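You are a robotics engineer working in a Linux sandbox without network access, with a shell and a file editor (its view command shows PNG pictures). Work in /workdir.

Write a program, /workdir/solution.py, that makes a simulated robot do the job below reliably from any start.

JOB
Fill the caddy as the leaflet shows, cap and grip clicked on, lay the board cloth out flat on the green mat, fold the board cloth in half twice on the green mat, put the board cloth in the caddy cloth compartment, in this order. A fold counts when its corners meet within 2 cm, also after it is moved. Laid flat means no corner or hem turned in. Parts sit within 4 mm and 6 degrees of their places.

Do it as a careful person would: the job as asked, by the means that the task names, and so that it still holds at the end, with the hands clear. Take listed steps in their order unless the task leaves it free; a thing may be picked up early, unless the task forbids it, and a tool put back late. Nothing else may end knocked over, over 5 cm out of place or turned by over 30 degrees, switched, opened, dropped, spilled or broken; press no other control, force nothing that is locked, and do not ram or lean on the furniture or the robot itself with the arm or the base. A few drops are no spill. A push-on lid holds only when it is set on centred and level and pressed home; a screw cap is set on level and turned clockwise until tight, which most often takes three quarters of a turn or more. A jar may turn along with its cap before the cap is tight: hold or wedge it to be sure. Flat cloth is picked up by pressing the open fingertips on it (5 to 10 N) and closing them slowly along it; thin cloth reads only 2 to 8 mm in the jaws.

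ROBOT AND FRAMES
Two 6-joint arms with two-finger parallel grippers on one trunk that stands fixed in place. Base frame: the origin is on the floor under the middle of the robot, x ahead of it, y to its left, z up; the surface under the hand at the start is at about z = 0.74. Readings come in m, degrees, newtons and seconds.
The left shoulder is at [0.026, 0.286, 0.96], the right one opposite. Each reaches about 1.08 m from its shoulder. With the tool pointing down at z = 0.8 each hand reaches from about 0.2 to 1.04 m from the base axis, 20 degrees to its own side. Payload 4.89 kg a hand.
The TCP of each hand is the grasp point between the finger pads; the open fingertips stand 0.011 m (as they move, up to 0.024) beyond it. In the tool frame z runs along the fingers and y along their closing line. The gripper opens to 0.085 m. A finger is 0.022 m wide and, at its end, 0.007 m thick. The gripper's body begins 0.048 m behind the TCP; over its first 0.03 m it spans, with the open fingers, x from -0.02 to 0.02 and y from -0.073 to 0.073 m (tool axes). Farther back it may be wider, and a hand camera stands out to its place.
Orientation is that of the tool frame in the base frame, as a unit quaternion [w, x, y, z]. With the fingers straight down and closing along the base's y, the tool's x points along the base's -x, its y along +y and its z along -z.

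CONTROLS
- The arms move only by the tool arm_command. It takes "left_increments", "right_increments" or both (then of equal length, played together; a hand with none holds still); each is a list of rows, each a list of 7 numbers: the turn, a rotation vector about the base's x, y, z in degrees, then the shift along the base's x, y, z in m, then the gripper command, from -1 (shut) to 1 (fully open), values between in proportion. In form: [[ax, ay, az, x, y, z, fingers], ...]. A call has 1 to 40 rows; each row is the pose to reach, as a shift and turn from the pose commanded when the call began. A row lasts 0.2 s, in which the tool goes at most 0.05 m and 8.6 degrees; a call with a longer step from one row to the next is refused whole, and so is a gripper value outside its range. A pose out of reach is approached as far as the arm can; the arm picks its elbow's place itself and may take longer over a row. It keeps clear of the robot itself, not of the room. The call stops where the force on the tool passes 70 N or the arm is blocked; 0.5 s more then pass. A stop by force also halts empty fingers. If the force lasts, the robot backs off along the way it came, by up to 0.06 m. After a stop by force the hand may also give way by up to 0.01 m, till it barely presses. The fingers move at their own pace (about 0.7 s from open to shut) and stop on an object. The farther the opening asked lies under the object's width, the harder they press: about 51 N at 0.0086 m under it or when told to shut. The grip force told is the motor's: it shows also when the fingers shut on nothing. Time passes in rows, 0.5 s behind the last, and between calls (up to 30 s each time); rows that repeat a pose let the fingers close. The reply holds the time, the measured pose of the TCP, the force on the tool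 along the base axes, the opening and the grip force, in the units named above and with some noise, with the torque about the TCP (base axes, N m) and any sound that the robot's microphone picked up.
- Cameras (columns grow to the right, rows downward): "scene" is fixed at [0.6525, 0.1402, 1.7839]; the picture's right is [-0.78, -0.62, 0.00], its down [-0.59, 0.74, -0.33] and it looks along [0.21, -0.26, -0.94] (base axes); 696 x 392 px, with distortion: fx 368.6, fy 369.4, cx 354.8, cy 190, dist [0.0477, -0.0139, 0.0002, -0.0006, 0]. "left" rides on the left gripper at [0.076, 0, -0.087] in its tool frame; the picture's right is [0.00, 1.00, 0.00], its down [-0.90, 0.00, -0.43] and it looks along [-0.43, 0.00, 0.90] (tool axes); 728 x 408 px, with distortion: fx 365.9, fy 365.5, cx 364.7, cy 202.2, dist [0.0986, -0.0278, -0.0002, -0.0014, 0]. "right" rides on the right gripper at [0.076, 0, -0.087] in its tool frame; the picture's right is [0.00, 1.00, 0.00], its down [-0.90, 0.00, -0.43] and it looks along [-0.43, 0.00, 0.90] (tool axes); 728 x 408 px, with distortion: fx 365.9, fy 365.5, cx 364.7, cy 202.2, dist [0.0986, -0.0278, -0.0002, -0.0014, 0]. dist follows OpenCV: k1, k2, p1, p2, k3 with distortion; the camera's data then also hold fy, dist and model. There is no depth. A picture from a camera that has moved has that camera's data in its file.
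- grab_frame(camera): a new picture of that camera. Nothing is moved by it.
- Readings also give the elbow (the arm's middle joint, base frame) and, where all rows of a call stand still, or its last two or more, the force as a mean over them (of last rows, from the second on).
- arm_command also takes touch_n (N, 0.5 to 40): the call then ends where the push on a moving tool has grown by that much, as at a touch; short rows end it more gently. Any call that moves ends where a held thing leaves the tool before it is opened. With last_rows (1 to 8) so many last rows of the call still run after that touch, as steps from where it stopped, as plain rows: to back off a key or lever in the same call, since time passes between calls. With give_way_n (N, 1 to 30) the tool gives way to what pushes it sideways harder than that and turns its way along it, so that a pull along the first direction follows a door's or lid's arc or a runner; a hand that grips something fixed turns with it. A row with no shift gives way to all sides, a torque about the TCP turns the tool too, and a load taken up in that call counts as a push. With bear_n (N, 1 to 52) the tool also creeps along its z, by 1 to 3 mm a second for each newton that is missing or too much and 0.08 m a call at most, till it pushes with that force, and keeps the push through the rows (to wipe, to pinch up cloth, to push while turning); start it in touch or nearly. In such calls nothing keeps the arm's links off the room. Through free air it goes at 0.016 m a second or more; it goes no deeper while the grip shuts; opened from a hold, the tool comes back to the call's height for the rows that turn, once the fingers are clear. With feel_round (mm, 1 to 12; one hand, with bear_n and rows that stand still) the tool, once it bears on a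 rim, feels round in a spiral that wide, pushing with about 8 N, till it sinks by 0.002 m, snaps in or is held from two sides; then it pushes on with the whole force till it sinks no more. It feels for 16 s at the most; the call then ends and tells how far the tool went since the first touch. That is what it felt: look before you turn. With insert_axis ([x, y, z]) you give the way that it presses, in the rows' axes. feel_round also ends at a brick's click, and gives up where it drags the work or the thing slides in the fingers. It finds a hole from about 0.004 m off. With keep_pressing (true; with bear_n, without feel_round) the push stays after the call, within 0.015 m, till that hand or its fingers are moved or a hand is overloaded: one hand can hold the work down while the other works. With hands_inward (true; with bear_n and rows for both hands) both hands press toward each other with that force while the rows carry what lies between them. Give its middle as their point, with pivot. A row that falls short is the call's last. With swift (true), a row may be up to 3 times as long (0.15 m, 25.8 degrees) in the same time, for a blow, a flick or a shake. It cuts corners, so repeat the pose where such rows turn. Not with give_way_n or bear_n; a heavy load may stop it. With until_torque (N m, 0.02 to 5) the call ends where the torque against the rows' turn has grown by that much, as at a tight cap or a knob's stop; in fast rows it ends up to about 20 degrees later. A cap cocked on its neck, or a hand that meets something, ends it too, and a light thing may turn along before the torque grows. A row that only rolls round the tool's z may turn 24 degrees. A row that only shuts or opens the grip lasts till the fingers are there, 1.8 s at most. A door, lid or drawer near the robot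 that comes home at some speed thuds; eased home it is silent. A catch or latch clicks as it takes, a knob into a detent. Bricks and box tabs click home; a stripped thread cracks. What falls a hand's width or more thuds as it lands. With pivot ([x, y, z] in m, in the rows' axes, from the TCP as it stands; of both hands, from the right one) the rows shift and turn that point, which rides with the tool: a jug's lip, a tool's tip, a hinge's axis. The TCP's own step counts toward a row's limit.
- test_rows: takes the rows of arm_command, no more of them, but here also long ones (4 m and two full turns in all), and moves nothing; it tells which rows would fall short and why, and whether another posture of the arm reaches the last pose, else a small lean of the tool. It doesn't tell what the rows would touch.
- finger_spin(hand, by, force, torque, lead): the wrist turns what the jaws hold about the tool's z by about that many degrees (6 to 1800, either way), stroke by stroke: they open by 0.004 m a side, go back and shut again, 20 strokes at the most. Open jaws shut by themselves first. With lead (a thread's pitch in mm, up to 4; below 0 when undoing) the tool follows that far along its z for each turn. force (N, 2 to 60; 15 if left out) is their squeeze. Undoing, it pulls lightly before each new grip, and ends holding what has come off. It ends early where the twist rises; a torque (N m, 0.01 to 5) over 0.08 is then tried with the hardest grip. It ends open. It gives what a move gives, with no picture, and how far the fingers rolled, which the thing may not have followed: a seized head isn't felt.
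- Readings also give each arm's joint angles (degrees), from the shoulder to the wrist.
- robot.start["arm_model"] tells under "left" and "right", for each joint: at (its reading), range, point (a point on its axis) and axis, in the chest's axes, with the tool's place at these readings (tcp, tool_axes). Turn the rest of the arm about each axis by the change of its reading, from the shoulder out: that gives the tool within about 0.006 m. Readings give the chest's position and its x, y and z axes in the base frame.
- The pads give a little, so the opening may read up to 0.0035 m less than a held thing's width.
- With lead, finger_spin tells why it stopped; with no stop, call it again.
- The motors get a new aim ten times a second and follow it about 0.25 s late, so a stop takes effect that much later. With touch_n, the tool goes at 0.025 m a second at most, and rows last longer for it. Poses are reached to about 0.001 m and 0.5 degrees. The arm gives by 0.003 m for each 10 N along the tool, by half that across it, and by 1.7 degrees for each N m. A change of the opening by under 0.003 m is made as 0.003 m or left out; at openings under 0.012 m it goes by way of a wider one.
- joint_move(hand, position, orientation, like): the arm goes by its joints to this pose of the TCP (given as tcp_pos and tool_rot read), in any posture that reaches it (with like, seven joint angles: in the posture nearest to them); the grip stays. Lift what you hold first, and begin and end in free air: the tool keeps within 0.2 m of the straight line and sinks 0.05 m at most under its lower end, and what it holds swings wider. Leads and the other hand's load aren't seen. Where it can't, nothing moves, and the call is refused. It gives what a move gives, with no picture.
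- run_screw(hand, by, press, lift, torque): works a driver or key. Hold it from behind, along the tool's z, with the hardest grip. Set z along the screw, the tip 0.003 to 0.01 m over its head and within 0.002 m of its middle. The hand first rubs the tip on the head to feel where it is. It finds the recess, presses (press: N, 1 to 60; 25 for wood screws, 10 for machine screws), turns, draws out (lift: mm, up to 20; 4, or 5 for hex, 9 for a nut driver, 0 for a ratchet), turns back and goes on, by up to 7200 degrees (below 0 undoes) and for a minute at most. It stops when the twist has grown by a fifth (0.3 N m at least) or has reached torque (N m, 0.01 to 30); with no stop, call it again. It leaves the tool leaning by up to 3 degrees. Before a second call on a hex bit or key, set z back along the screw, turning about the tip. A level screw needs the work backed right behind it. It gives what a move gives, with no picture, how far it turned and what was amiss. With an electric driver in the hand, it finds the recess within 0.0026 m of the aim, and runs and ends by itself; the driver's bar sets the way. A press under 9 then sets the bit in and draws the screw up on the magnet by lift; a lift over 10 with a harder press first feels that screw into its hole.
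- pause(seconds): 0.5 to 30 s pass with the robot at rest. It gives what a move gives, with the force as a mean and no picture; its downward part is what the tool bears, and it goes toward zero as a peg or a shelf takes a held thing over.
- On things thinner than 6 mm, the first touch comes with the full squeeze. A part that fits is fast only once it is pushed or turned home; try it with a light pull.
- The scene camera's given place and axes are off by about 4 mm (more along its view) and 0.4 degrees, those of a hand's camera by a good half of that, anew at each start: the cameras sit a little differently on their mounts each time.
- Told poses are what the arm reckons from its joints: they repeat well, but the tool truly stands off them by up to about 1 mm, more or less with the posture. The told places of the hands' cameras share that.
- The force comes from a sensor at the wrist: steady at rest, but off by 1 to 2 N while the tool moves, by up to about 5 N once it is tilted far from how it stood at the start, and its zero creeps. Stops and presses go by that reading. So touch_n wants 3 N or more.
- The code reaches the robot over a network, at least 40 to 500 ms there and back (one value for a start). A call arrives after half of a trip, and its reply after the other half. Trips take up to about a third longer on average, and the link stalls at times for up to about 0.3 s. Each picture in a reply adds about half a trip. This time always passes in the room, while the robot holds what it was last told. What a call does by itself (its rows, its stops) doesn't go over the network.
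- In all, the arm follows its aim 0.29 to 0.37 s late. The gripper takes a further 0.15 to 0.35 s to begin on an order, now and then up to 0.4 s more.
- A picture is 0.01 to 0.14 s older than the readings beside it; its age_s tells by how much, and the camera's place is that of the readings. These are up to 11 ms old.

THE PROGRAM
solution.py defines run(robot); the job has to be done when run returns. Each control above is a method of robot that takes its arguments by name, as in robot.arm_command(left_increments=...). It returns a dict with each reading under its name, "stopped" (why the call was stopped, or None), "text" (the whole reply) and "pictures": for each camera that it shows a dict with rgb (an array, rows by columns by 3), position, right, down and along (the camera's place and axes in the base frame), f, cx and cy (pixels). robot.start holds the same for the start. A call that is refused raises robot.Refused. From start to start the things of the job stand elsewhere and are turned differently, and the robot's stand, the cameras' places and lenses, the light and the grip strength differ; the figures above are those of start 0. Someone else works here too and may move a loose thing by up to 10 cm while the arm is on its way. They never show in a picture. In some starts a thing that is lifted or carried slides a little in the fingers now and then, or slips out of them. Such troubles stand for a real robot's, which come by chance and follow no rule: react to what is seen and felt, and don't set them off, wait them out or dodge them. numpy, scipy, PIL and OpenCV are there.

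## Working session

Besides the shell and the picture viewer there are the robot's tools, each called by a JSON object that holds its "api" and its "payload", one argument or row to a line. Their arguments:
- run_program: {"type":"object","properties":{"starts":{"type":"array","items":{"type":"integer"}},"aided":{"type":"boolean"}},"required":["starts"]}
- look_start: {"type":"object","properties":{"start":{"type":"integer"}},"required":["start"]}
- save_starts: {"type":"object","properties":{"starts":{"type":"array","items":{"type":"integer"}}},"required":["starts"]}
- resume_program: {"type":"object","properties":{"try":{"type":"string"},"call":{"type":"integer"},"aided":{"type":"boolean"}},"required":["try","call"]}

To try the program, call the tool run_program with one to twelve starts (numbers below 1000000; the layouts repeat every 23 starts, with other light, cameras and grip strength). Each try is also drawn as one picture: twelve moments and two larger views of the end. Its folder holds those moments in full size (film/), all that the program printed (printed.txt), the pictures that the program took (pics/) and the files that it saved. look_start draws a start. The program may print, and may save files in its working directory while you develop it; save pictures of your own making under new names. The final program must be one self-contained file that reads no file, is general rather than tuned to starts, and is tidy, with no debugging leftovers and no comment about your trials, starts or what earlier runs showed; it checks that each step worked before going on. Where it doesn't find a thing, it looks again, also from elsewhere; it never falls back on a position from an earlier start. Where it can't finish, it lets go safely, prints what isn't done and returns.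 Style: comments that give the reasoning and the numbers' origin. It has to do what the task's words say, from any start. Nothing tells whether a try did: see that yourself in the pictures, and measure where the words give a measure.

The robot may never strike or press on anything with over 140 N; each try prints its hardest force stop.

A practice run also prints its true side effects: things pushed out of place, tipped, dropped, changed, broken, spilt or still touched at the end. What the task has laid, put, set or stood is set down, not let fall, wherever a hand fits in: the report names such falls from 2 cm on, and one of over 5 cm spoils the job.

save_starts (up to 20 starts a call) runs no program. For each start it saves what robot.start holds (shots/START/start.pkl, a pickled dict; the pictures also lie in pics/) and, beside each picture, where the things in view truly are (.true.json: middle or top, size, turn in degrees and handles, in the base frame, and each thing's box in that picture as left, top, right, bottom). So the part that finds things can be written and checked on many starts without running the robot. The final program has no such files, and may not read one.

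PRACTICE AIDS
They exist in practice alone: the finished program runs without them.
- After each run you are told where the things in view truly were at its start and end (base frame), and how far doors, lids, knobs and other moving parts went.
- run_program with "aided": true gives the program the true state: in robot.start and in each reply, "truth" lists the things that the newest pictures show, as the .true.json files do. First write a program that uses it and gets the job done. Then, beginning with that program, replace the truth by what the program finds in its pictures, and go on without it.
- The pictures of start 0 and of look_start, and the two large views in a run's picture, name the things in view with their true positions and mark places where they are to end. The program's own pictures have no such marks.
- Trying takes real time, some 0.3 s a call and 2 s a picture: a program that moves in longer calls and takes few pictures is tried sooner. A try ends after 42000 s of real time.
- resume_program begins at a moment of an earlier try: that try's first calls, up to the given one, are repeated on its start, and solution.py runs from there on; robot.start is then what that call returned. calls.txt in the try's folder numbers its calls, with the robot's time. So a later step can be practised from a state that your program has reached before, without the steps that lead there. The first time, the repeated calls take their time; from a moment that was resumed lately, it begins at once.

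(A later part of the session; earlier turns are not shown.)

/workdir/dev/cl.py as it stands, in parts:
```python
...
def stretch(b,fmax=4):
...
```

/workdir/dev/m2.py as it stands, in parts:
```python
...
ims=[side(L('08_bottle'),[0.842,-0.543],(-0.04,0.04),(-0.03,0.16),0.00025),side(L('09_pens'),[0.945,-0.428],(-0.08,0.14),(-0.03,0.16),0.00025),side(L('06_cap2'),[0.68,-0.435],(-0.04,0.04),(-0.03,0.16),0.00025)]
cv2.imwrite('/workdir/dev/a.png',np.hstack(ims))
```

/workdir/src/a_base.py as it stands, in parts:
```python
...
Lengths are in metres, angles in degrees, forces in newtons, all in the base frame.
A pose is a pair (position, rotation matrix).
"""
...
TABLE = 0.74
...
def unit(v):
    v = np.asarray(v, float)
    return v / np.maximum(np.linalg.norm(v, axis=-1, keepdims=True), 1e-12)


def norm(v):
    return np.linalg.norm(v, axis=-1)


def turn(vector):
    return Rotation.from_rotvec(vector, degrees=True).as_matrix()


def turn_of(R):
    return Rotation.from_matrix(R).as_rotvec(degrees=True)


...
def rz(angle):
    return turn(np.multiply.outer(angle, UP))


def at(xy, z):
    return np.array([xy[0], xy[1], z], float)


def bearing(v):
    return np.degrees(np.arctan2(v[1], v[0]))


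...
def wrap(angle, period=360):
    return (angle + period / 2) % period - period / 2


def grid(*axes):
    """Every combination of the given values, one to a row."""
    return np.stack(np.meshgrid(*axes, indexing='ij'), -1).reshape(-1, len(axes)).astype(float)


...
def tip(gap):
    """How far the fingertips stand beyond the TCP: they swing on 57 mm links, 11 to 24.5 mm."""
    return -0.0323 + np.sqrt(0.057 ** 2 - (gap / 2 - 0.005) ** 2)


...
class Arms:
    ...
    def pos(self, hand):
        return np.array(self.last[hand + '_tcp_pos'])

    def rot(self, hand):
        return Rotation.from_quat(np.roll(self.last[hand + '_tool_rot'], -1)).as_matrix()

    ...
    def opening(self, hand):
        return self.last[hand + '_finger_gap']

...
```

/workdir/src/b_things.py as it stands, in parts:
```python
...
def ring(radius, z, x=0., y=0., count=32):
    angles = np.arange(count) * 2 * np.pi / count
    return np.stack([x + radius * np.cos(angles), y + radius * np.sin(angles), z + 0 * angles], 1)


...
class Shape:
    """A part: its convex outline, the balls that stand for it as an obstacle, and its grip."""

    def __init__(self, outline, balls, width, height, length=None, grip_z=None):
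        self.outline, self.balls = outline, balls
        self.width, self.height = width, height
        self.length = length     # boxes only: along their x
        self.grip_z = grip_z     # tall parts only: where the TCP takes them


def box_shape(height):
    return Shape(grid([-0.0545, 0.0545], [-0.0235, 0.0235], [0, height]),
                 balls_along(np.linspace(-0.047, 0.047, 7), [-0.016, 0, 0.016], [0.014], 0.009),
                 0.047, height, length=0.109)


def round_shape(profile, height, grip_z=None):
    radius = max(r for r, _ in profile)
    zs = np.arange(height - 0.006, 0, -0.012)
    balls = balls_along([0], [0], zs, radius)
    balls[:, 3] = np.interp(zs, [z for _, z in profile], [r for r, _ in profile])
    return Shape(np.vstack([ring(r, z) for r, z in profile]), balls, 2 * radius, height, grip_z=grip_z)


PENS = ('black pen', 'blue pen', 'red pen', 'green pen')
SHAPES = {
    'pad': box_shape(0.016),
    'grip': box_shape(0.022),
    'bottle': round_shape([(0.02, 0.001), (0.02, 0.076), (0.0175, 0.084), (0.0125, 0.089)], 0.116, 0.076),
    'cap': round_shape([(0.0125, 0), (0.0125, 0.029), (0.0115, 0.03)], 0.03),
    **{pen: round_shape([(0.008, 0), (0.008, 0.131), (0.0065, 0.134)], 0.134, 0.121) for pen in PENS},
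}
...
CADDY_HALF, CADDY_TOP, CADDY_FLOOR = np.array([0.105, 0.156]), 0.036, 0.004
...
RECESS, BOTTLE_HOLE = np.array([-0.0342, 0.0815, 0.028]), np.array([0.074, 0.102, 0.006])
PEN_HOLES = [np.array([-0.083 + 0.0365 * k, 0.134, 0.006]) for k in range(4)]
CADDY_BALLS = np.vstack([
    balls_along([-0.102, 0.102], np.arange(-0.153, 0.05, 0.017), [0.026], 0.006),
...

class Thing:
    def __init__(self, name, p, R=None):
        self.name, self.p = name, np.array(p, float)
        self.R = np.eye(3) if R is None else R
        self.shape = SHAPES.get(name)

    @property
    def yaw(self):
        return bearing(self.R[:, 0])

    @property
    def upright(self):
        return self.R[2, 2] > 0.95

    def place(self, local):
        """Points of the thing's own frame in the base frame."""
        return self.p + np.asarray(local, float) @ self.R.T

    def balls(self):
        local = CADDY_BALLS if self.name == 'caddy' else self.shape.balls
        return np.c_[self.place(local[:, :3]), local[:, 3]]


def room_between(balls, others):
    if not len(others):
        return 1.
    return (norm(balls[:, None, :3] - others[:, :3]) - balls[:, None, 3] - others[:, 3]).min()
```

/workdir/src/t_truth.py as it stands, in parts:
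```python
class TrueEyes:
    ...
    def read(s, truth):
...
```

```bash
cd /workdir/src; cat > c_see.py <<'E'
# ---------------------------------------------------------------- pictures

def looks(colour, rgb):
    """Which pixels have this colour. They are scaled so that the bare table reads 1, 1, 1.

    On that scale the grip reads 1.1, 0.87, 0.24, the cloth 0.88, 0.46, 0.21, the bottle
    0.28, 0.69, 0.68, the mat 0.29, 0.46, 0.39, the caddy 0.72, 0.75, 0.8 and the pad 0.3.
    """
    total = rgb.sum(-1) + 0.05
    r, g, b = (rgb[..., k] / total for k in range(3))
    return {
        'yellow': lambda: (g - b > 0.15) & (g > 0.66 * r) & (r > g),
        'orange': lambda: (r - g > 0.12) & (g - b > 0.03) & (g < 0.68 * r),
        'red': lambda: (r - g > 0.2) & (g - b < 0.06),
        'green': lambda: (g - b > 0.13) & (g - r > 0.15),
        'blue': lambda: b - np.maximum(r, g) > 0.12,
        'teal': lambda: (b - r > 0.145) & (g - r > 0.13) & (b - g < 0.08),
        'mat': lambda: (g - r > 0.07) & (b - r < 0.16) & (g - b > 0.02) & (g - b < 0.15),
        'black': lambda: (total < 1.4) & (abs(g - r) < 0.06) & (abs(b - g) < 0.06),
        'grey': lambda: (total > 1.2) & (b - r > 0.018) & (b - r < 0.08) & (abs(2 * g - r - b) < 0.04),
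    }[colour]()


def border(colour, inside, outside):
    """Whether a step from one colour to the next can be the border of a thing of that colour."""
    if colour == 'mark':    # a hole or a dot, in the caddy's plain top
        return (inside.min(-1) < 0.8 * outside.min(-1)) & (outside.min(-1) > 0.7 * outside.max(-1))
    if colour == 'black':   # also against the mat, and against the caddy's shaded walls
        return looks(colour, inside) & (outside.sum(-1) > 1.3 * inside.sum(-1))
    return looks(colour, inside) & ~looks(colour, outside)


class Picture:
    """A camera's picture. `mount` is that camera's error: three shifts, three turns."""

    def __init__(self, data, mount, hand=None):
        self.data, self.mount = data, mount
        self.axes = np.stack([data['right'], data['down'], data['along']], 1)
        rgb = cv2.GaussianBlur(data['rgb'].astype(np.float32), (0, 0), 0.7)
        plain = rgb[rgb.min(2) > 0.7 * rgb.max(2)]
        level = plain.sum(1)
        low, high = np.percentile(level, [65, 92])
        self.rgb = rgb / np.median(plain[(level >= low) & (level <= high)], 0)
        self.size = np.array(rgb.shape[1::-1])
        self.free = np.ones(rgb.shape[:2], np.uint8)    # not covered by the hand's own fingers
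        if hand:
            p, R, gap = hand
            for side in (-1, 1):
                pad = grid([-0.012, 0.012], [gap / 2 - 0.001, gap / 2 + 0.009], [tip(gap) + 0.001, -0.02])
                link = np.vstack([grid([-0.013, 0.013], [gap / 2 - 0.001, gap / 2 + 0.019], [tip(gap) - 0.022]),
                                  grid([-0.021, 0.021], [gap / 2 - 0.008, gap / 2 + 0.02], [tip(gap) - 0.04]),
                                  grid([-0.021, 0.021], [gap / 2 - 0.02, 0.075], [-0.06])])
                for points in (pad, link):
                    self.cover(self.free, p + points * [1, side, 1] @ R.T)

    @property
    def eye(self):
        return self.data['position'] + self.axes @ self.mount[:3]

    def rays(self, X, nudge=0):
        """Points in the camera's own frame."""
        mount = self.mount + nudge
        return ((X - self.data['position']) @ self.axes - mount[:3]) @ turn(mount[3:])

    def project(self, X, nudge=0):
        d = self.rays(np.asarray(X, float), nudge)
        x, y = (d[..., k] / np.maximum(d[..., 2], 1e-3) for k in (0, 1))
        k1, k2, p1, p2, _ = self.data['dist']
        r2 = np.minimum(x * x + y * y, 2.)    # the lens's formula turns back outside the picture
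        k = 1 + r2 * (k1 + r2 * k2)
        u = x * k + 2 * p1 * x * y + p2 * (r2 + 2 * np.minimum(x * x, 2))
        v = y * k + 2 * p2 * x * y + p1 * (r2 + 2 * np.minimum(y * y, 2))
        return np.stack([self.data['f'] * u + self.data['cx'],
                         self.data['fy'] * v + self.data['cy']], -1).clip(-3000, 3000)

    def cover(self, mask, X):
        cv2.fillConvexPoly(mask, cv2.convexHull(self.project(X).round().astype(np.int32)), 0)

    def sample(self, uv, image=None):
        uv = uv.astype(np.float32)
        return cv2.remap(self.rgb if image is None else image, uv[..., 0], uv[..., 1], cv2.INTER_LINEAR)

    def outline(self, thing, points, colour, reach, free):
        """Points of a convex piece's outline, their normals, and how far off the picture has them."""
        d = self.rays(thing.place(points))
        if d[:, 2].min() < 0.02:
            return None
        flat = self.data['f'] * d[:, :2] / d[:, 2:]
        a = cv2.convexHull(flat.astype(np.float32), returnPoints=False)[:, 0]
        b = np.roll(a, -1)
        ends = np.cumsum(norm(flat[b] - flat[a]))
        along = np.arange(0.5, ends[-1], 3.)
        k = np.searchsorted(ends, along)
        share = 1 - (ends[k] - along) / norm(flat[b] - flat[a])[k]
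        local = points[a[k]] + share[:, None] * (points[b[k]] - points[a[k]])
        normal = unit(flat[b] - flat[a])[k] @ [[0, -1], [1, 0]]
        uv = self.project(thing.place(local))
        shown = self.sample(uv[:, None] + normal[:, None] * [[-3], [3]], free).min(1) > 0
        shown &= local[:, 2] >= thing.sunk
        if not shown.any():
            return None
        local, normal, uv = local[shown], normal[shown], uv[shown]
        t = np.arange(-reach - 2, reach + 2.1, 0.5)
        rgb = self.sample(uv[:, None] + normal[:, None] * t[:, None])
        step = norm(rgb[:, 6:-2] - rgb[:, 2:-6])
        t = t[4:-4]
        score = step * border(colour, rgb[:, :-8], rgb[:, 8:]) * np.exp(-0.5 * (t / reach) ** 2)
        # The edge lies at the middle of the steepest stretch.
        near = abs(t - t[score.argmax(1)][:, None]) < 1.6
        weight = near * np.maximum(step - 0.5 * (step * near).max(1, keepdims=True), 0) + 1e-9
        offset = (weight * t).sum(1) / weight.sum(1)
        return local, normal, np.where(score.max(1) > 0.015, offset, np.nan), shown.mean()


# How far a fit may move a thing from its first guess: three shifts, three turns.
STANDING = (0.05, 0.05, 0.0007, 0.1, 0.1, 20)
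NEARLY_LEVEL = (0.05, 0.05, 0.0015, 0.5, 0.5, 10)   # the caddy can rest on the mat's 2 mm edge
ANY_WAY = (0.05, 0.05, 0.02, 20, 20, 20)
IN_HAND = (0.001, 0.001, 0.01, 0.7, 0.7, 0.7)       # what slides, slides down


def fit(thing, pictures, freedom, others=(), reaches=(8, 5, 3, 2.5), calibrate=False):
    """Move a thing until its outline lies on the pictures' edges.

    `others` may hide it. With `calibrate` the camera's mount is fitted too. The result has
    `match`, the share of its outline in view that lies on an edge, and `seen`, their number.
    """
    frees = []
    for picture in pictures:
        frees.append(picture.free.copy())
        for other in others:
            if other.hides(thing, picture.eye):
                picture.cover(frees[-1], other.place(other.shape.outline))
    # The mounts are off by some 2.5 mm and 0.25 degrees.
    sigma = np.array([*freedom, *([0.003] * 3 + [0.3] * 3 if calibrate else [])])
    nudges = np.diag(np.tile([1e-4] * 3 + [0.05] * 3, len(sigma) // 6))
    total = np.zeros(len(sigma))
    for reach in reaches:
        slopes, offsets, views = [], [], []
        for picture, free in zip(pictures, frees):
            found = [picture.outline(thing, points, colour, reach, free) for points, colour in thing.pieces()]
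            found = [f for f in found if f is not None]
            if found:
                local, normal, offset = (np.concatenate([f[k] for f in found]) for k in range(3))
                uv = picture.project(thing.place(local))
                slopes.append(np.stack([
                    ((picture.project(thing.moved(n[:6]).place(local), n[6:] if calibrate else 0) - uv)
                     * normal).sum(1) / n.sum() for n in nudges], 1))
                offsets.append(offset)
                views.append(max(f[3] for f in found))
        if not offsets:
            return thing.rated(0, 0, 0)
        J, r = np.vstack(slopes), np.concatenate(offsets)
        count, J, r = len(r), J[~np.isnan(r)], r[~np.isnan(r)]
        step = np.zeros(len(sigma))
        for scale in np.array([1, 0.5, 0.3, 0.3]) * reach:
            weight = 0.5 / (1 + ((r - J @ step) / scale) ** 2) ** 2
            step = np.linalg.solve(J.T * weight @ J + np.diag(sigma ** -2.),
                                   J.T @ (weight * r) - total / sigma ** 2)
        thing, total = thing.moved(step[:6]), total + step
        if calibrate:
            pictures[0].mount += step[6:]
    good = np.sum(abs(r - J @ step) < 1.2)
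    return thing.rated(good / count, good, sum(views))


class Plan:
    """A grid over the table, on which pictures are laid as seen from straight above."""

    def __init__(self, low, high, cell):
        self.low, self.cell = np.array(low[:2], float), cell
        xs, ys = (np.arange(low[k], high[k], cell) for k in (0, 1))
        self.xy = grid(xs, ys).reshape(len(xs), len(ys), 2)

    def where(self, picture, z):
        return picture.project(np.dstack([self.xy, np.full(self.xy.shape[:2], z)]))

    def votes(self, pictures, colour, heights):
        """For each cell, the least share of the pictures that has the colour at these heights."""
        shares = []
        for z in heights:
            yes, shown = 0, 0
            for picture in pictures:
                uv = self.where(picture, z)
                free = picture.sample(uv, picture.free) > 0
                yes, shown = yes + (looks(colour, picture.sample(uv)) & free), shown + 1. * free
            shares.append(yes / np.maximum(shown, 1))
        return np.min(shares, 0)

    def patches(self, mask, least):
        """The cells of each connected patch of at least that area, the largest first."""
        count, labels, stats, _ = cv2.connectedComponentsWithStats(mask.astype(np.uint8))
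        order = 1 + np.argsort(-stats[1:, cv2.CC_STAT_AREA])
        return [self.xy[labels == k] for k in order if stats[k, cv2.CC_STAT_AREA] * self.cell ** 2 >= least]


def rectangle(xy):
    """The middle of the smallest rectangle round these points, and its long side's bearing."""
    corners = cv2.boxPoints(cv2.minAreaRect(xy.astype(np.float32)))
    return corners.mean(0), bearing(max(corners[1:3] - corners[:2], key=norm))
E
python3 - <<'E'
s=open('b_things.py').read()
s=s.replace('''    def __init__(self, outline, balls, width, height, length=None, grip_z=None):
        self.outline, self.balls = outline, balls
''','''    def __init__(self, colour, outline, balls, width, height, length=None, grip_z=None):
        self.colour, self.outline, self.balls = colour, outline, balls
''')
s=s.replace('''def box_shape(height):
    return Shape(grid(''','''def box_shape(colour, height):
    return Shape(colour, grid(''')
s=s.replace("def round_shape(profile,","def round_shape(colour, profile,")
s=s.replace("    return Shape(np.vstack([ring(r, z) for r, z in profile]), balls, 2 * radius, height, grip_z=grip_z)","    outline = np.vstack([ring(r, z) for r, z in profile])\n    return Shape(colour, outline, balls, 2 * radius, height, grip_z=grip_z)")
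s=s.replace("box_shape(0.016)","box_shape('black', 0.016)").replace("box_shape(0.022)","box_shape('yellow', 0.022)")
s=s.replace("'bottle': round_shape([(0.02, 0.001), (0.02, 0.076), (0.0175, 0.084), (0.0125, 0.089)], 0.116, 0.076),","'bottle': round_shape('teal', [(0.02, 0.001), (0.02, 0.076), (0.0175, 0.084), (0.0125, 0.089)],\n                          0.116, 0.076),")
s=s.replace("'cap': round_shape([","'cap': round_shape('teal', [")
s=s.replace("{pen: round_shape([(0.008, 0), (0.008, 0.131), (0.0065, 0.134)], 0.134, 0.121) for pen in PENS}","{pen: round_shape(pen.split()[0], [(0.008, 0), (0.008, 0.131), (0.0065, 0.134)], 0.134, 0.121)\n       for pen in PENS}")
s=s.replace('''CADDY_BALLS = ''','''DOTS = [at(hole - [0, 0.0175, 0], CADDY_TOP) for hole in PEN_HOLES]
CADDY_MARKS = [*(ring(0.0087, CADDY_TOP - 0.0005, *hole[:2]) for hole in PEN_HOLES),
               *(ring(0.0045, CADDY_TOP, *dot[:2]) for dot in DOTS),
               ring(0.0207, CADDY_TOP - 0.0005, *BOTTLE_HOLE[:2])]
MAT_HALF, MAT_Z = np.array([0.183, 0.167]), TABLE + 0.002
CADDY_BALLS = ''')
s=s[:s.index('class Thing:')]+'''class Thing:
    def __init__(self, name, p, R=None, sunk=-1.):
        self.name, self.p = name, np.array(p, float)
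        self.R = np.eye(3) if R is None else R
        self.shape = SHAPES.get(name)
        self.sunk = sunk    # up to this height it is out of sight in a hole
        self.match = self.seen = self.views = 0

    def rated(self, match, seen, views):
        self.match, self.seen, self.views = match, seen, views
        return self

    @property
    def yaw(self):
        return bearing(self.R[:, 0])

    @property
    def upright(self):
        return self.R[2, 2] > 0.95

    @property
    def middle(self):
        return self.place([0, 0, self.shape.height / 2] if self.shape else [0, 0, 0])

    def place(self, local):
        """Points of the thing's own frame in the base frame."""
        return self.p + np.asarray(local, float) @ self.R.T

    def moved(self, by):
        """The same thing, shifted by[:3] and turned by[3:] about its middle."""
        swing, middle = turn(by[3:]), self.middle
        return Thing(self.name, middle + by[:3] + swing @ (self.p - middle), swing @ self.R, self.sunk)

    def pieces(self):
        """The convex pieces by which it is known in a picture, with their colours."""
        if self.name == 'caddy':
            return [(mark, 'mark') for mark in CADDY_MARKS]
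        if self.name == 'mat':
            return [(grid(MAT_HALF[0] * np.array([-1, 1]), MAT_HALF[1] * np.array([-1, 1]), [0]), 'mat')]
        return [(self.shape.outline, self.shape.colour)]

    def hides(self, other, eye):
        return (self.shape is not None and self.name != other.name
                and (other.shape is None or norm(self.middle - eye) < norm(other.middle - eye)))

    def balls(self):
        local = CADDY_BALLS if self.name == 'caddy' else self.shape.balls
        return np.c_[self.place(local[:, :3]), local[:, 3]]


'''+s[s.index('def room_between'):]
open('b_things.py','w').write(s)
E
cat > ../dev/v.py <<'E'
import glob,sys,os,pickle,time
for f in ('a_base','b_things','c_see'): exec(open(f'/workdir/src/{f}.py').read())
def dbg(*a,loud=False): print(*a)
def load(f,mount):
    d=pickle.load(open(f[:-4]+'.pkl','rb')); d['rgb']=cv2.imread(f[:-4]+'.png')[:,:,::-1]; st=d['state']; h=d['camera']
    hand=None if h=='scene' else (np.array(st[h+'_tcp_pos']),Rotation.from_quat(np.roll(st[h+'_tool_rot'],-1)).as_matrix(),st[h+'_finger_gap'])
    P=Picture(d,mount,hand); P.name=os.path.basename(f)[:-4]; return P
def pics(run,ids,mount): return [load(glob.glob(f'/workdir/runs/{run}/v{i:03d}_*.png')[0],mount) for i in ids]
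def draw(P,things=(),fingers=True):
    im=np.clip(P.rgb[:,:,::-1]*190,0,255).astype(np.uint8).copy()
    if fingers: cv2.drawContours(im,cv2.findContours(1-P.free,cv2.RETR_LIST,cv2.CHAIN_APPROX_NONE)[0],-1,(255,0,255),1)
    for t in things:
        for pts,c in t.pieces():
            o=P.outline(t,pts,c,2.5,P.free)
            if o is None: continue
            for q,d in zip(P.project(t.place(o[0])),o[2]): cv2.circle(im,tuple(q.round().astype(int).tolist()),1,(0,255,0) if abs(d)<1.2 else (0,0,255),-1)
    cv2.putText(im,P.name,(3,14),0,0.5,(0,0,255),1); return im
def sheet(ims,cols,sc=1,out='/workdir/dev/a.png'):
    ims=[cv2.resize(i,None,fx=sc,fy=sc,interpolation=cv2.INTER_AREA) for i in ims]
    H=max(i.shape[0] for i in ims); W=max(i.shape[1] for i in ims); ims=[cv2.copyMakeBorder(i,0,H-i.shape[0],0,W-i.shape[1],0) for i in ims]
    while len(ims)%cols: ims.append(ims[0]*0)
    cv2.imwrite(out,np.vstack([np.hstack(ims[j:j+cols]) for j in range(0,len(ims),cols)]))
E
cat > ../dev/v1.py <<'E'
exec(open('/workdir/dev/v.py').read())
ims=[]
for run in ('041_start0','041_start7','041_start22'):
    mount=np.zeros(6); P=pics(run,[1,2,3,4],mount)
    plan=Plan([0.58,-0.85],[1.25,0.3],0.003); t=time.time()
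    im=np.zeros(plan.xy.shape[:2]+(3,),np.uint8)
    for c,hs,col in [('grey',[0.776,0.76],(120,120,120)),('mat',[0.742],(0,90,0)),('black',[0.756],(255,255,255)),('yellow',[0.762],(0,255,255)),('teal',[0.755,0.768],(255,255,0)),('teal',[0.78,0.815],(255,0,255)),('red',[0.83,0.85,0.87],(0,0,255)),('green',[0.83,0.85,0.87],(0,255,0)),('blue',[0.83,0.85,0.87],(255,0,0)),('black',[0.83,0.85,0.87],(0,128,255))]:
        im[plan.votes(P,c,hs)>0.55]=col
    print(time.time()-t)
    ims.append(cv2.resize(im[::-1,::-1],None,fx=1.8,fy=1.8,interpolation=0))
    T=P[0].data['truth']+P[1].data['truth']+P[2].data['truth']; c=[t for t in T if t['name']=='kit caddy'][0]
    cad=Thing('caddy',at(c['centre'],0.741),rz(c['yaw'])); t=time.time()
    cad=fit(cad,P,NEARLY_LEVEL,calibrate=True,reaches=(8,5,3,2.5,2.5)); print(run,cad.p,cad.yaw,c['centre'],c['yaw'],cad.match,cad.seen,mount,time.time()-t)
    th=[cad]
    for n,k in (('pad','eraser pad'),('grip','eraser grip'),('bottle','cleaner bottle'),('cap','spray cap')):
        c=[t for t in T if t['name']==k][0]; o=fit(Thing(n,at(c['centre'],0.74)+[0.004,-0.003,0],rz(c['yaw']+4)),P,STANDING); th.append(o)
        print('  ',n,(o.p-at(c['centre'],0.74))*1000,round(wrap(o.yaw-c['yaw'],180),1),round(o.match,2),o.seen,round(o.views,1))
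    ims+=[draw(P[1],th),draw(pics(run,[11 if run=='041_start0' else 13],mount)[0])]
sheet(ims,3,0.9)
E
python3 ../dev/v1.py
```

```text
0.5000677108764648
041_start0 [ 0.7878 -0.1465  0.7406] -144.7569135704241 [0.789, -0.145, 0.76] -145.0 0.94824016563147 458 [-0.002   0.0003 -0.0016  0.0568 -0.0857  0.0341] 0.056157827377319336
   pad [ 0.3945 -0.386  -0.2781] -0.2 0.63 99 1.5
   grip [-0.3843 -0.3787  0.525 ] 0.5 0.97 310 3.0
   bottle [-0.5137 -0.1163 -0.0653] 7.2 0.34 37 1.4
   cap [-0.0806  0.5708 -0.0675] 2.5 0.83 34 1.1
0.4660913944244385
041_start7 [ 0.8515 -0.1671  0.7413] 89.48861393362228 [0.852, -0.168, 0.758] 89.0 0.971830985915493 276 [ 0.0001  0.0038  0.0012  0.0926 -0.0316  0.0313] 0.04674339294433594
   pad [-1.7161 -1.7073  0.1832] 0.7 0.65 157 2.3
   grip [-0.3749 -1.8253 -0.1889] 0.1 0.94 289 2.9
   bottle [-1.9341  0.978   0.0239] 8.0 0.38 26 1.1
   cap [ 0.5462 -0.8003  0.384 ] 5.1 0.87 88 3.0
0.7128934860229492
041_start22 [ 0.83   -0.1009  0.7414] -69.79126967178308 [0.828, -0.1, 0.76] -70.0 1.0 156 [ 0.0012 -0.0011  0.0016  0.105   0.1094 -0.1441] 0.04100537300109863
   pad [-0.5258  0.5677 -1.0101] 0.4 0.76 241 3.0
   grip [ 0.4536 -0.4584  0.0904] -0.2 0.92 279 2.9
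   bottle [-0.5311 -0.5863  0.4224] 4.4 0.64 57 1.4
   cap [ 0.1001  0.5367 -0.0663] 2.9 1.0 36 1.0
```

View /workdir/dev/a.png

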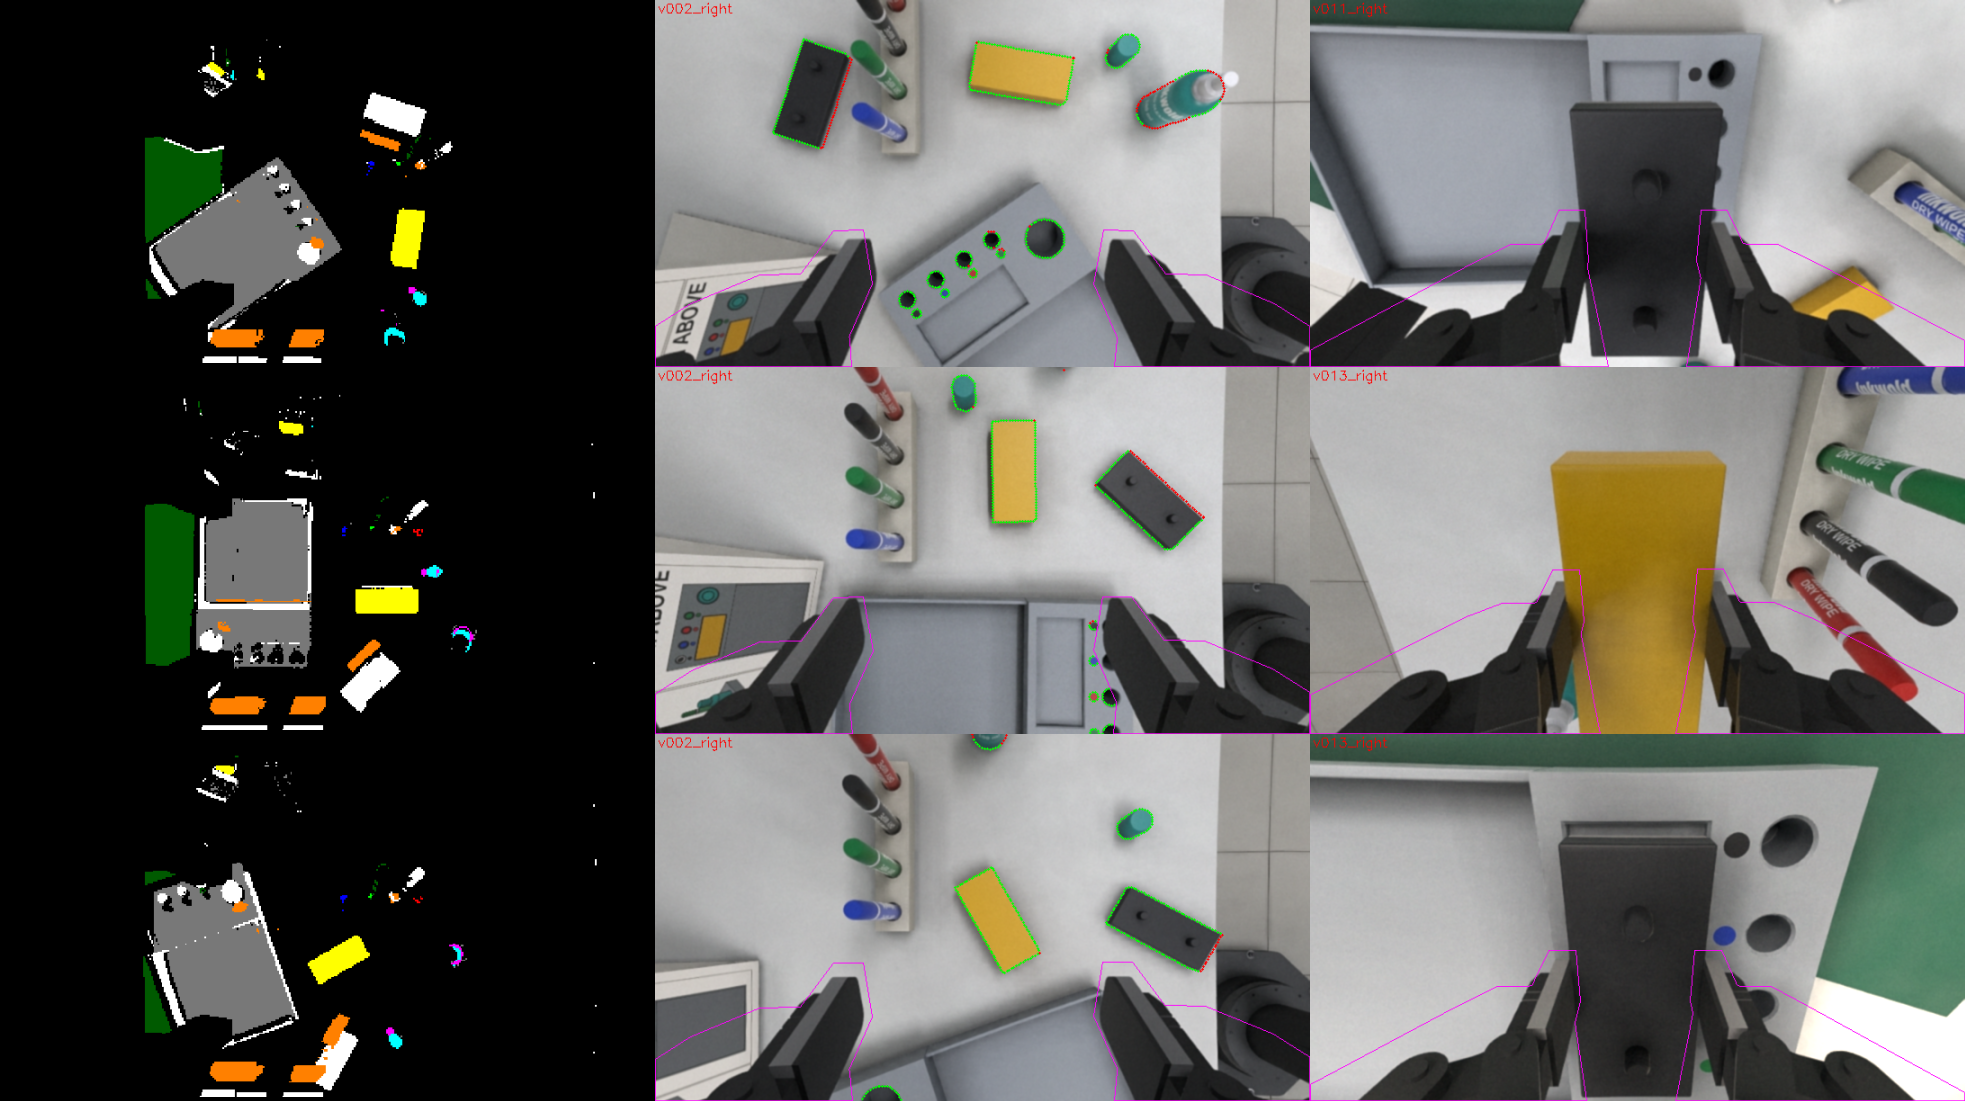

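```bash
cd /workdir; grep -E 'pic|take|put' runs/041_start22/log.txt | head -50 | cut -c1-14 | sed 's/  pic //' | tr '\n' ';'; cat > dev/v2.py <<'E'
exec(open('/workdir/dev/v.py').read())
run='041_start22'; mount=np.zeros(6); P=pics(run,[1,2,3,4,5],mount)
cad=fit(Thing('caddy',[0.828,-0.1,0.741],rz(-70)),P,NEARLY_LEVEL,calibrate=True)
def zoom(P,t,half=90):
    u,v=P.project(t.middle).round().astype(int); im=np.clip(P.rgb[:,:,::-1]*190,0,255).astype(np.uint8)
    M=np.array([[1,0,half-u],[0,1,half-v]],float)*3.; M[:,2]+=1; im=cv2.warpAffine(im,M,(half*6,half*6),flags=cv2.INTER_CUBIC)
    for pts,c in t.pieces():
        o=P.outline(t,pts,c,2.5,P.free)
        if o is None: continue
        for q,d in zip(P.project(t.place(o[0])),o[2]): cv2.circle(im,tuple((q*3+M[:,2]).round().astype(int).tolist()),1,(0,255,0) if abs(d)<1.2 else (0,0,255),-1)
    return im
def old(n):
    d=pickle.load(open('/workdir/runs/040_start22/v_%s.pkl'%n,'rb')); return Picture(d,mount)
ims=[]
Q=[old('04_pad2'),old('03_pad'),old('05_cap')]; t=fit(Thing('pad',[0.645,-0.319,0.74],rz(151)),Q,STANDING); print(t.p,t.match); ims+=[zoom(q,t,100) for q in Q[:1]+Q[2:]]
Q=[old('08_bottle')]+pics(run,[22],mount); t=fit(Thing('bottle',[0.842,-0.543,0.74]),Q,STANDING); print(t.p,t.match); ims+=[zoom(q,t,100) for q in Q]
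Q=[old('09_pens')]+pics(run,[34],mount); t=fit(Thing('black pen',[0.945,-0.428,0.745],sunk=0.028),Q,STANDING); print(t.p,t.match); ims+=[zoom(q,t,100) for q in Q]
sheet(ims,3,1)
E
python3 dev/v2.py
```

```text
v001_rig;v002_rig;v003_rig;v004_rig;v005_rig;v006_rig;take pad [ 0.6;v007_rig;v008_rig;v009_rig;take pad [ 0.6;v010_rig;v011_rig;put pad [ 0.83;v012_rig;v013_rig;v014_rig;v015_rig;take grip [ 0.;v016_rig;v017_rig;put grip [ 0.8;v018_rig;v019_rig;v020_rig;v021_rig;take bottle [ ;v022_rig;v023_rig;put bottle [ 0;v024_rig;v025_rig;v026_rig;v027_rig;take cap [ 0.6;v028_rig;v029_rig;put cap [ 0.88;v030_rig;v031_rig;v032_rig;v033_rig;take black pen;v034_rig;v035_rig;put black pen ;v036_rig;v037_rig;v038_rig;v039_rig;[ 0.6453 -0.3182  0.7393] 0.6637168141592921
[ 0.8418 -0.5436  0.7398] 0.49710982658959535
[ 0.9453 -0.4283  0.745 ] 0.5328467153284672
```

View /workdir/dev/a.png

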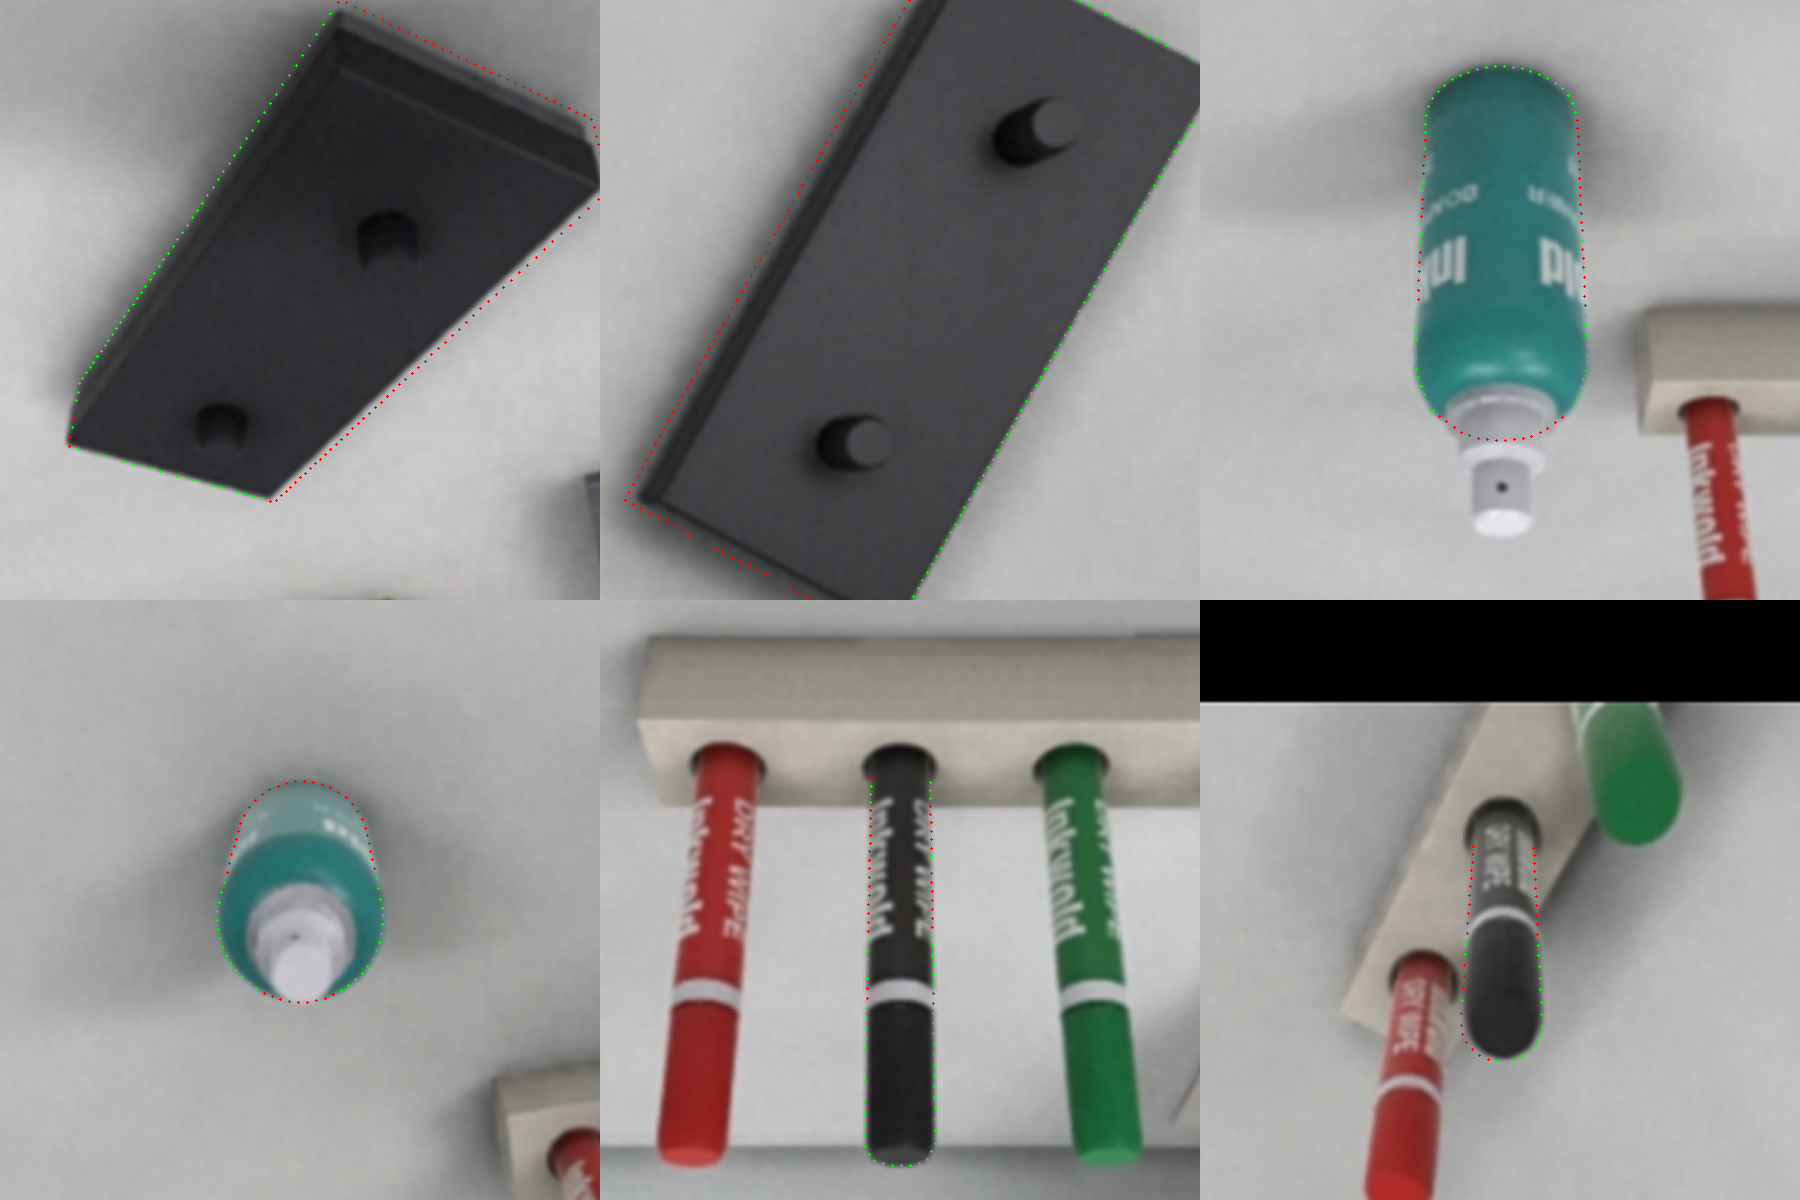

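```bash
cd /workdir; cat > dev/v3.py <<'E'
exec(open('/workdir/dev/v.py').read())
from scipy.optimize import minimize
run='041_start22'; mount=np.zeros(6); P=pics(run,[1,2,3,4,5],mount)
def old(n):
    d=pickle.load(open('/workdir/runs/040_start22/v_%s.pkl'%n,'rb')); return Picture(d,mount)
import sys
C=[old('00_blk'),old('01_blk2'),old('02_blk3')]
cad=fit(Thing('caddy',[0.828,-0.1,0.741],rz(-70)),P+C,NEARLY_LEVEL,calibrate=True,reaches=(8,5,3,2.5,2.5)); print(cad.p,turn_of(cad.R),cad.match,mount)
# per-mark corrections
for k,m in enumerate(CADDY_MARKS):
    A=[];r=[]
    for q in P+C:
        o=q.outline(cad,m,'mark',2.5,q.free)
        if o is None: continue
        l,n,d=o[:3]; c=m.mean(0); uv=q.project(cad.place(l))
        J=np.stack([((q.project(cad.place(l+e*1e-4))-uv)*n).sum(1)/1e-4 for e in (np.array([1,0,0]),np.array([0,1,0]),unit(l-c))],1); ok=abs(d)<1.5; A.append(J[ok]); r.append(d[ok])
    print(k,(np.linalg.lstsq(np.vstack(A),np.concatenate(r),rcond=None)[0]*1000).round(2))
Q=[old('04_pad2'),old('03_pad'),old('05_cap'),old('06_cap2')]+pics(run,[2,3,4,7],mount)
def cost(x):
    L,W,H,ins,hp=x/1000
    SHAPES['pad'].outline=np.vstack([grid([-L,L],[-W,W],[hp,H]),grid([-L+ins,L-ins],[-W+ins,W-ins],[0])])
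    t=fit(Thing('pad',[0.645,-0.319,0.74],rz(151)),Q,(0.05,0.05,1e-5,0.01,0.01,20),reaches=(5,3))
    d=np.concatenate([o[2] for o in (q.outline(t,t.shape.outline,'black',3,q.free) for q in Q) if o is not None]); return np.minimum(np.nan_to_num(d,nan=2)**2,4).mean()
r=minimize(cost,[54.5,23.5,15.5,1,7],method='Nelder-Mead',options=dict(maxfev=200,initial_simplex=np.array([54.5,23.5,15.5,1,7])+np.vstack([np.zeros(5),np.diag([-.5,-.5,-1,1,-2])]))); print(r.x,r.fun)
E
python3 dev/v3.py
```

```text
[ 0.8294 -0.1005  0.7412] [ -0.1326   0.2971 -70.037 ] 0.9876923076923076 [ 0.0019 -0.0016  0.0025  0.0445  0.0321 -0.172 ]
0 [ 0.44  0.39 -0.04]
1 [ 0.17 -0.07 -0.01]
2 [-0.1  -0.41  0.02]
3 [-0.37 -0.84 -0.06]
4 [ 0.15  0.64 -0.16]
5 [ 0.    0.31 -0.15]
6 [-0.16 -0.03 -0.2 ]
7 [-0.35 -0.42 -0.2 ]
8 [-0.05  0.32  0.28]
[54.3865 23.5784 14.0464  0.9281  8.3621] 0.43102035341147216
```

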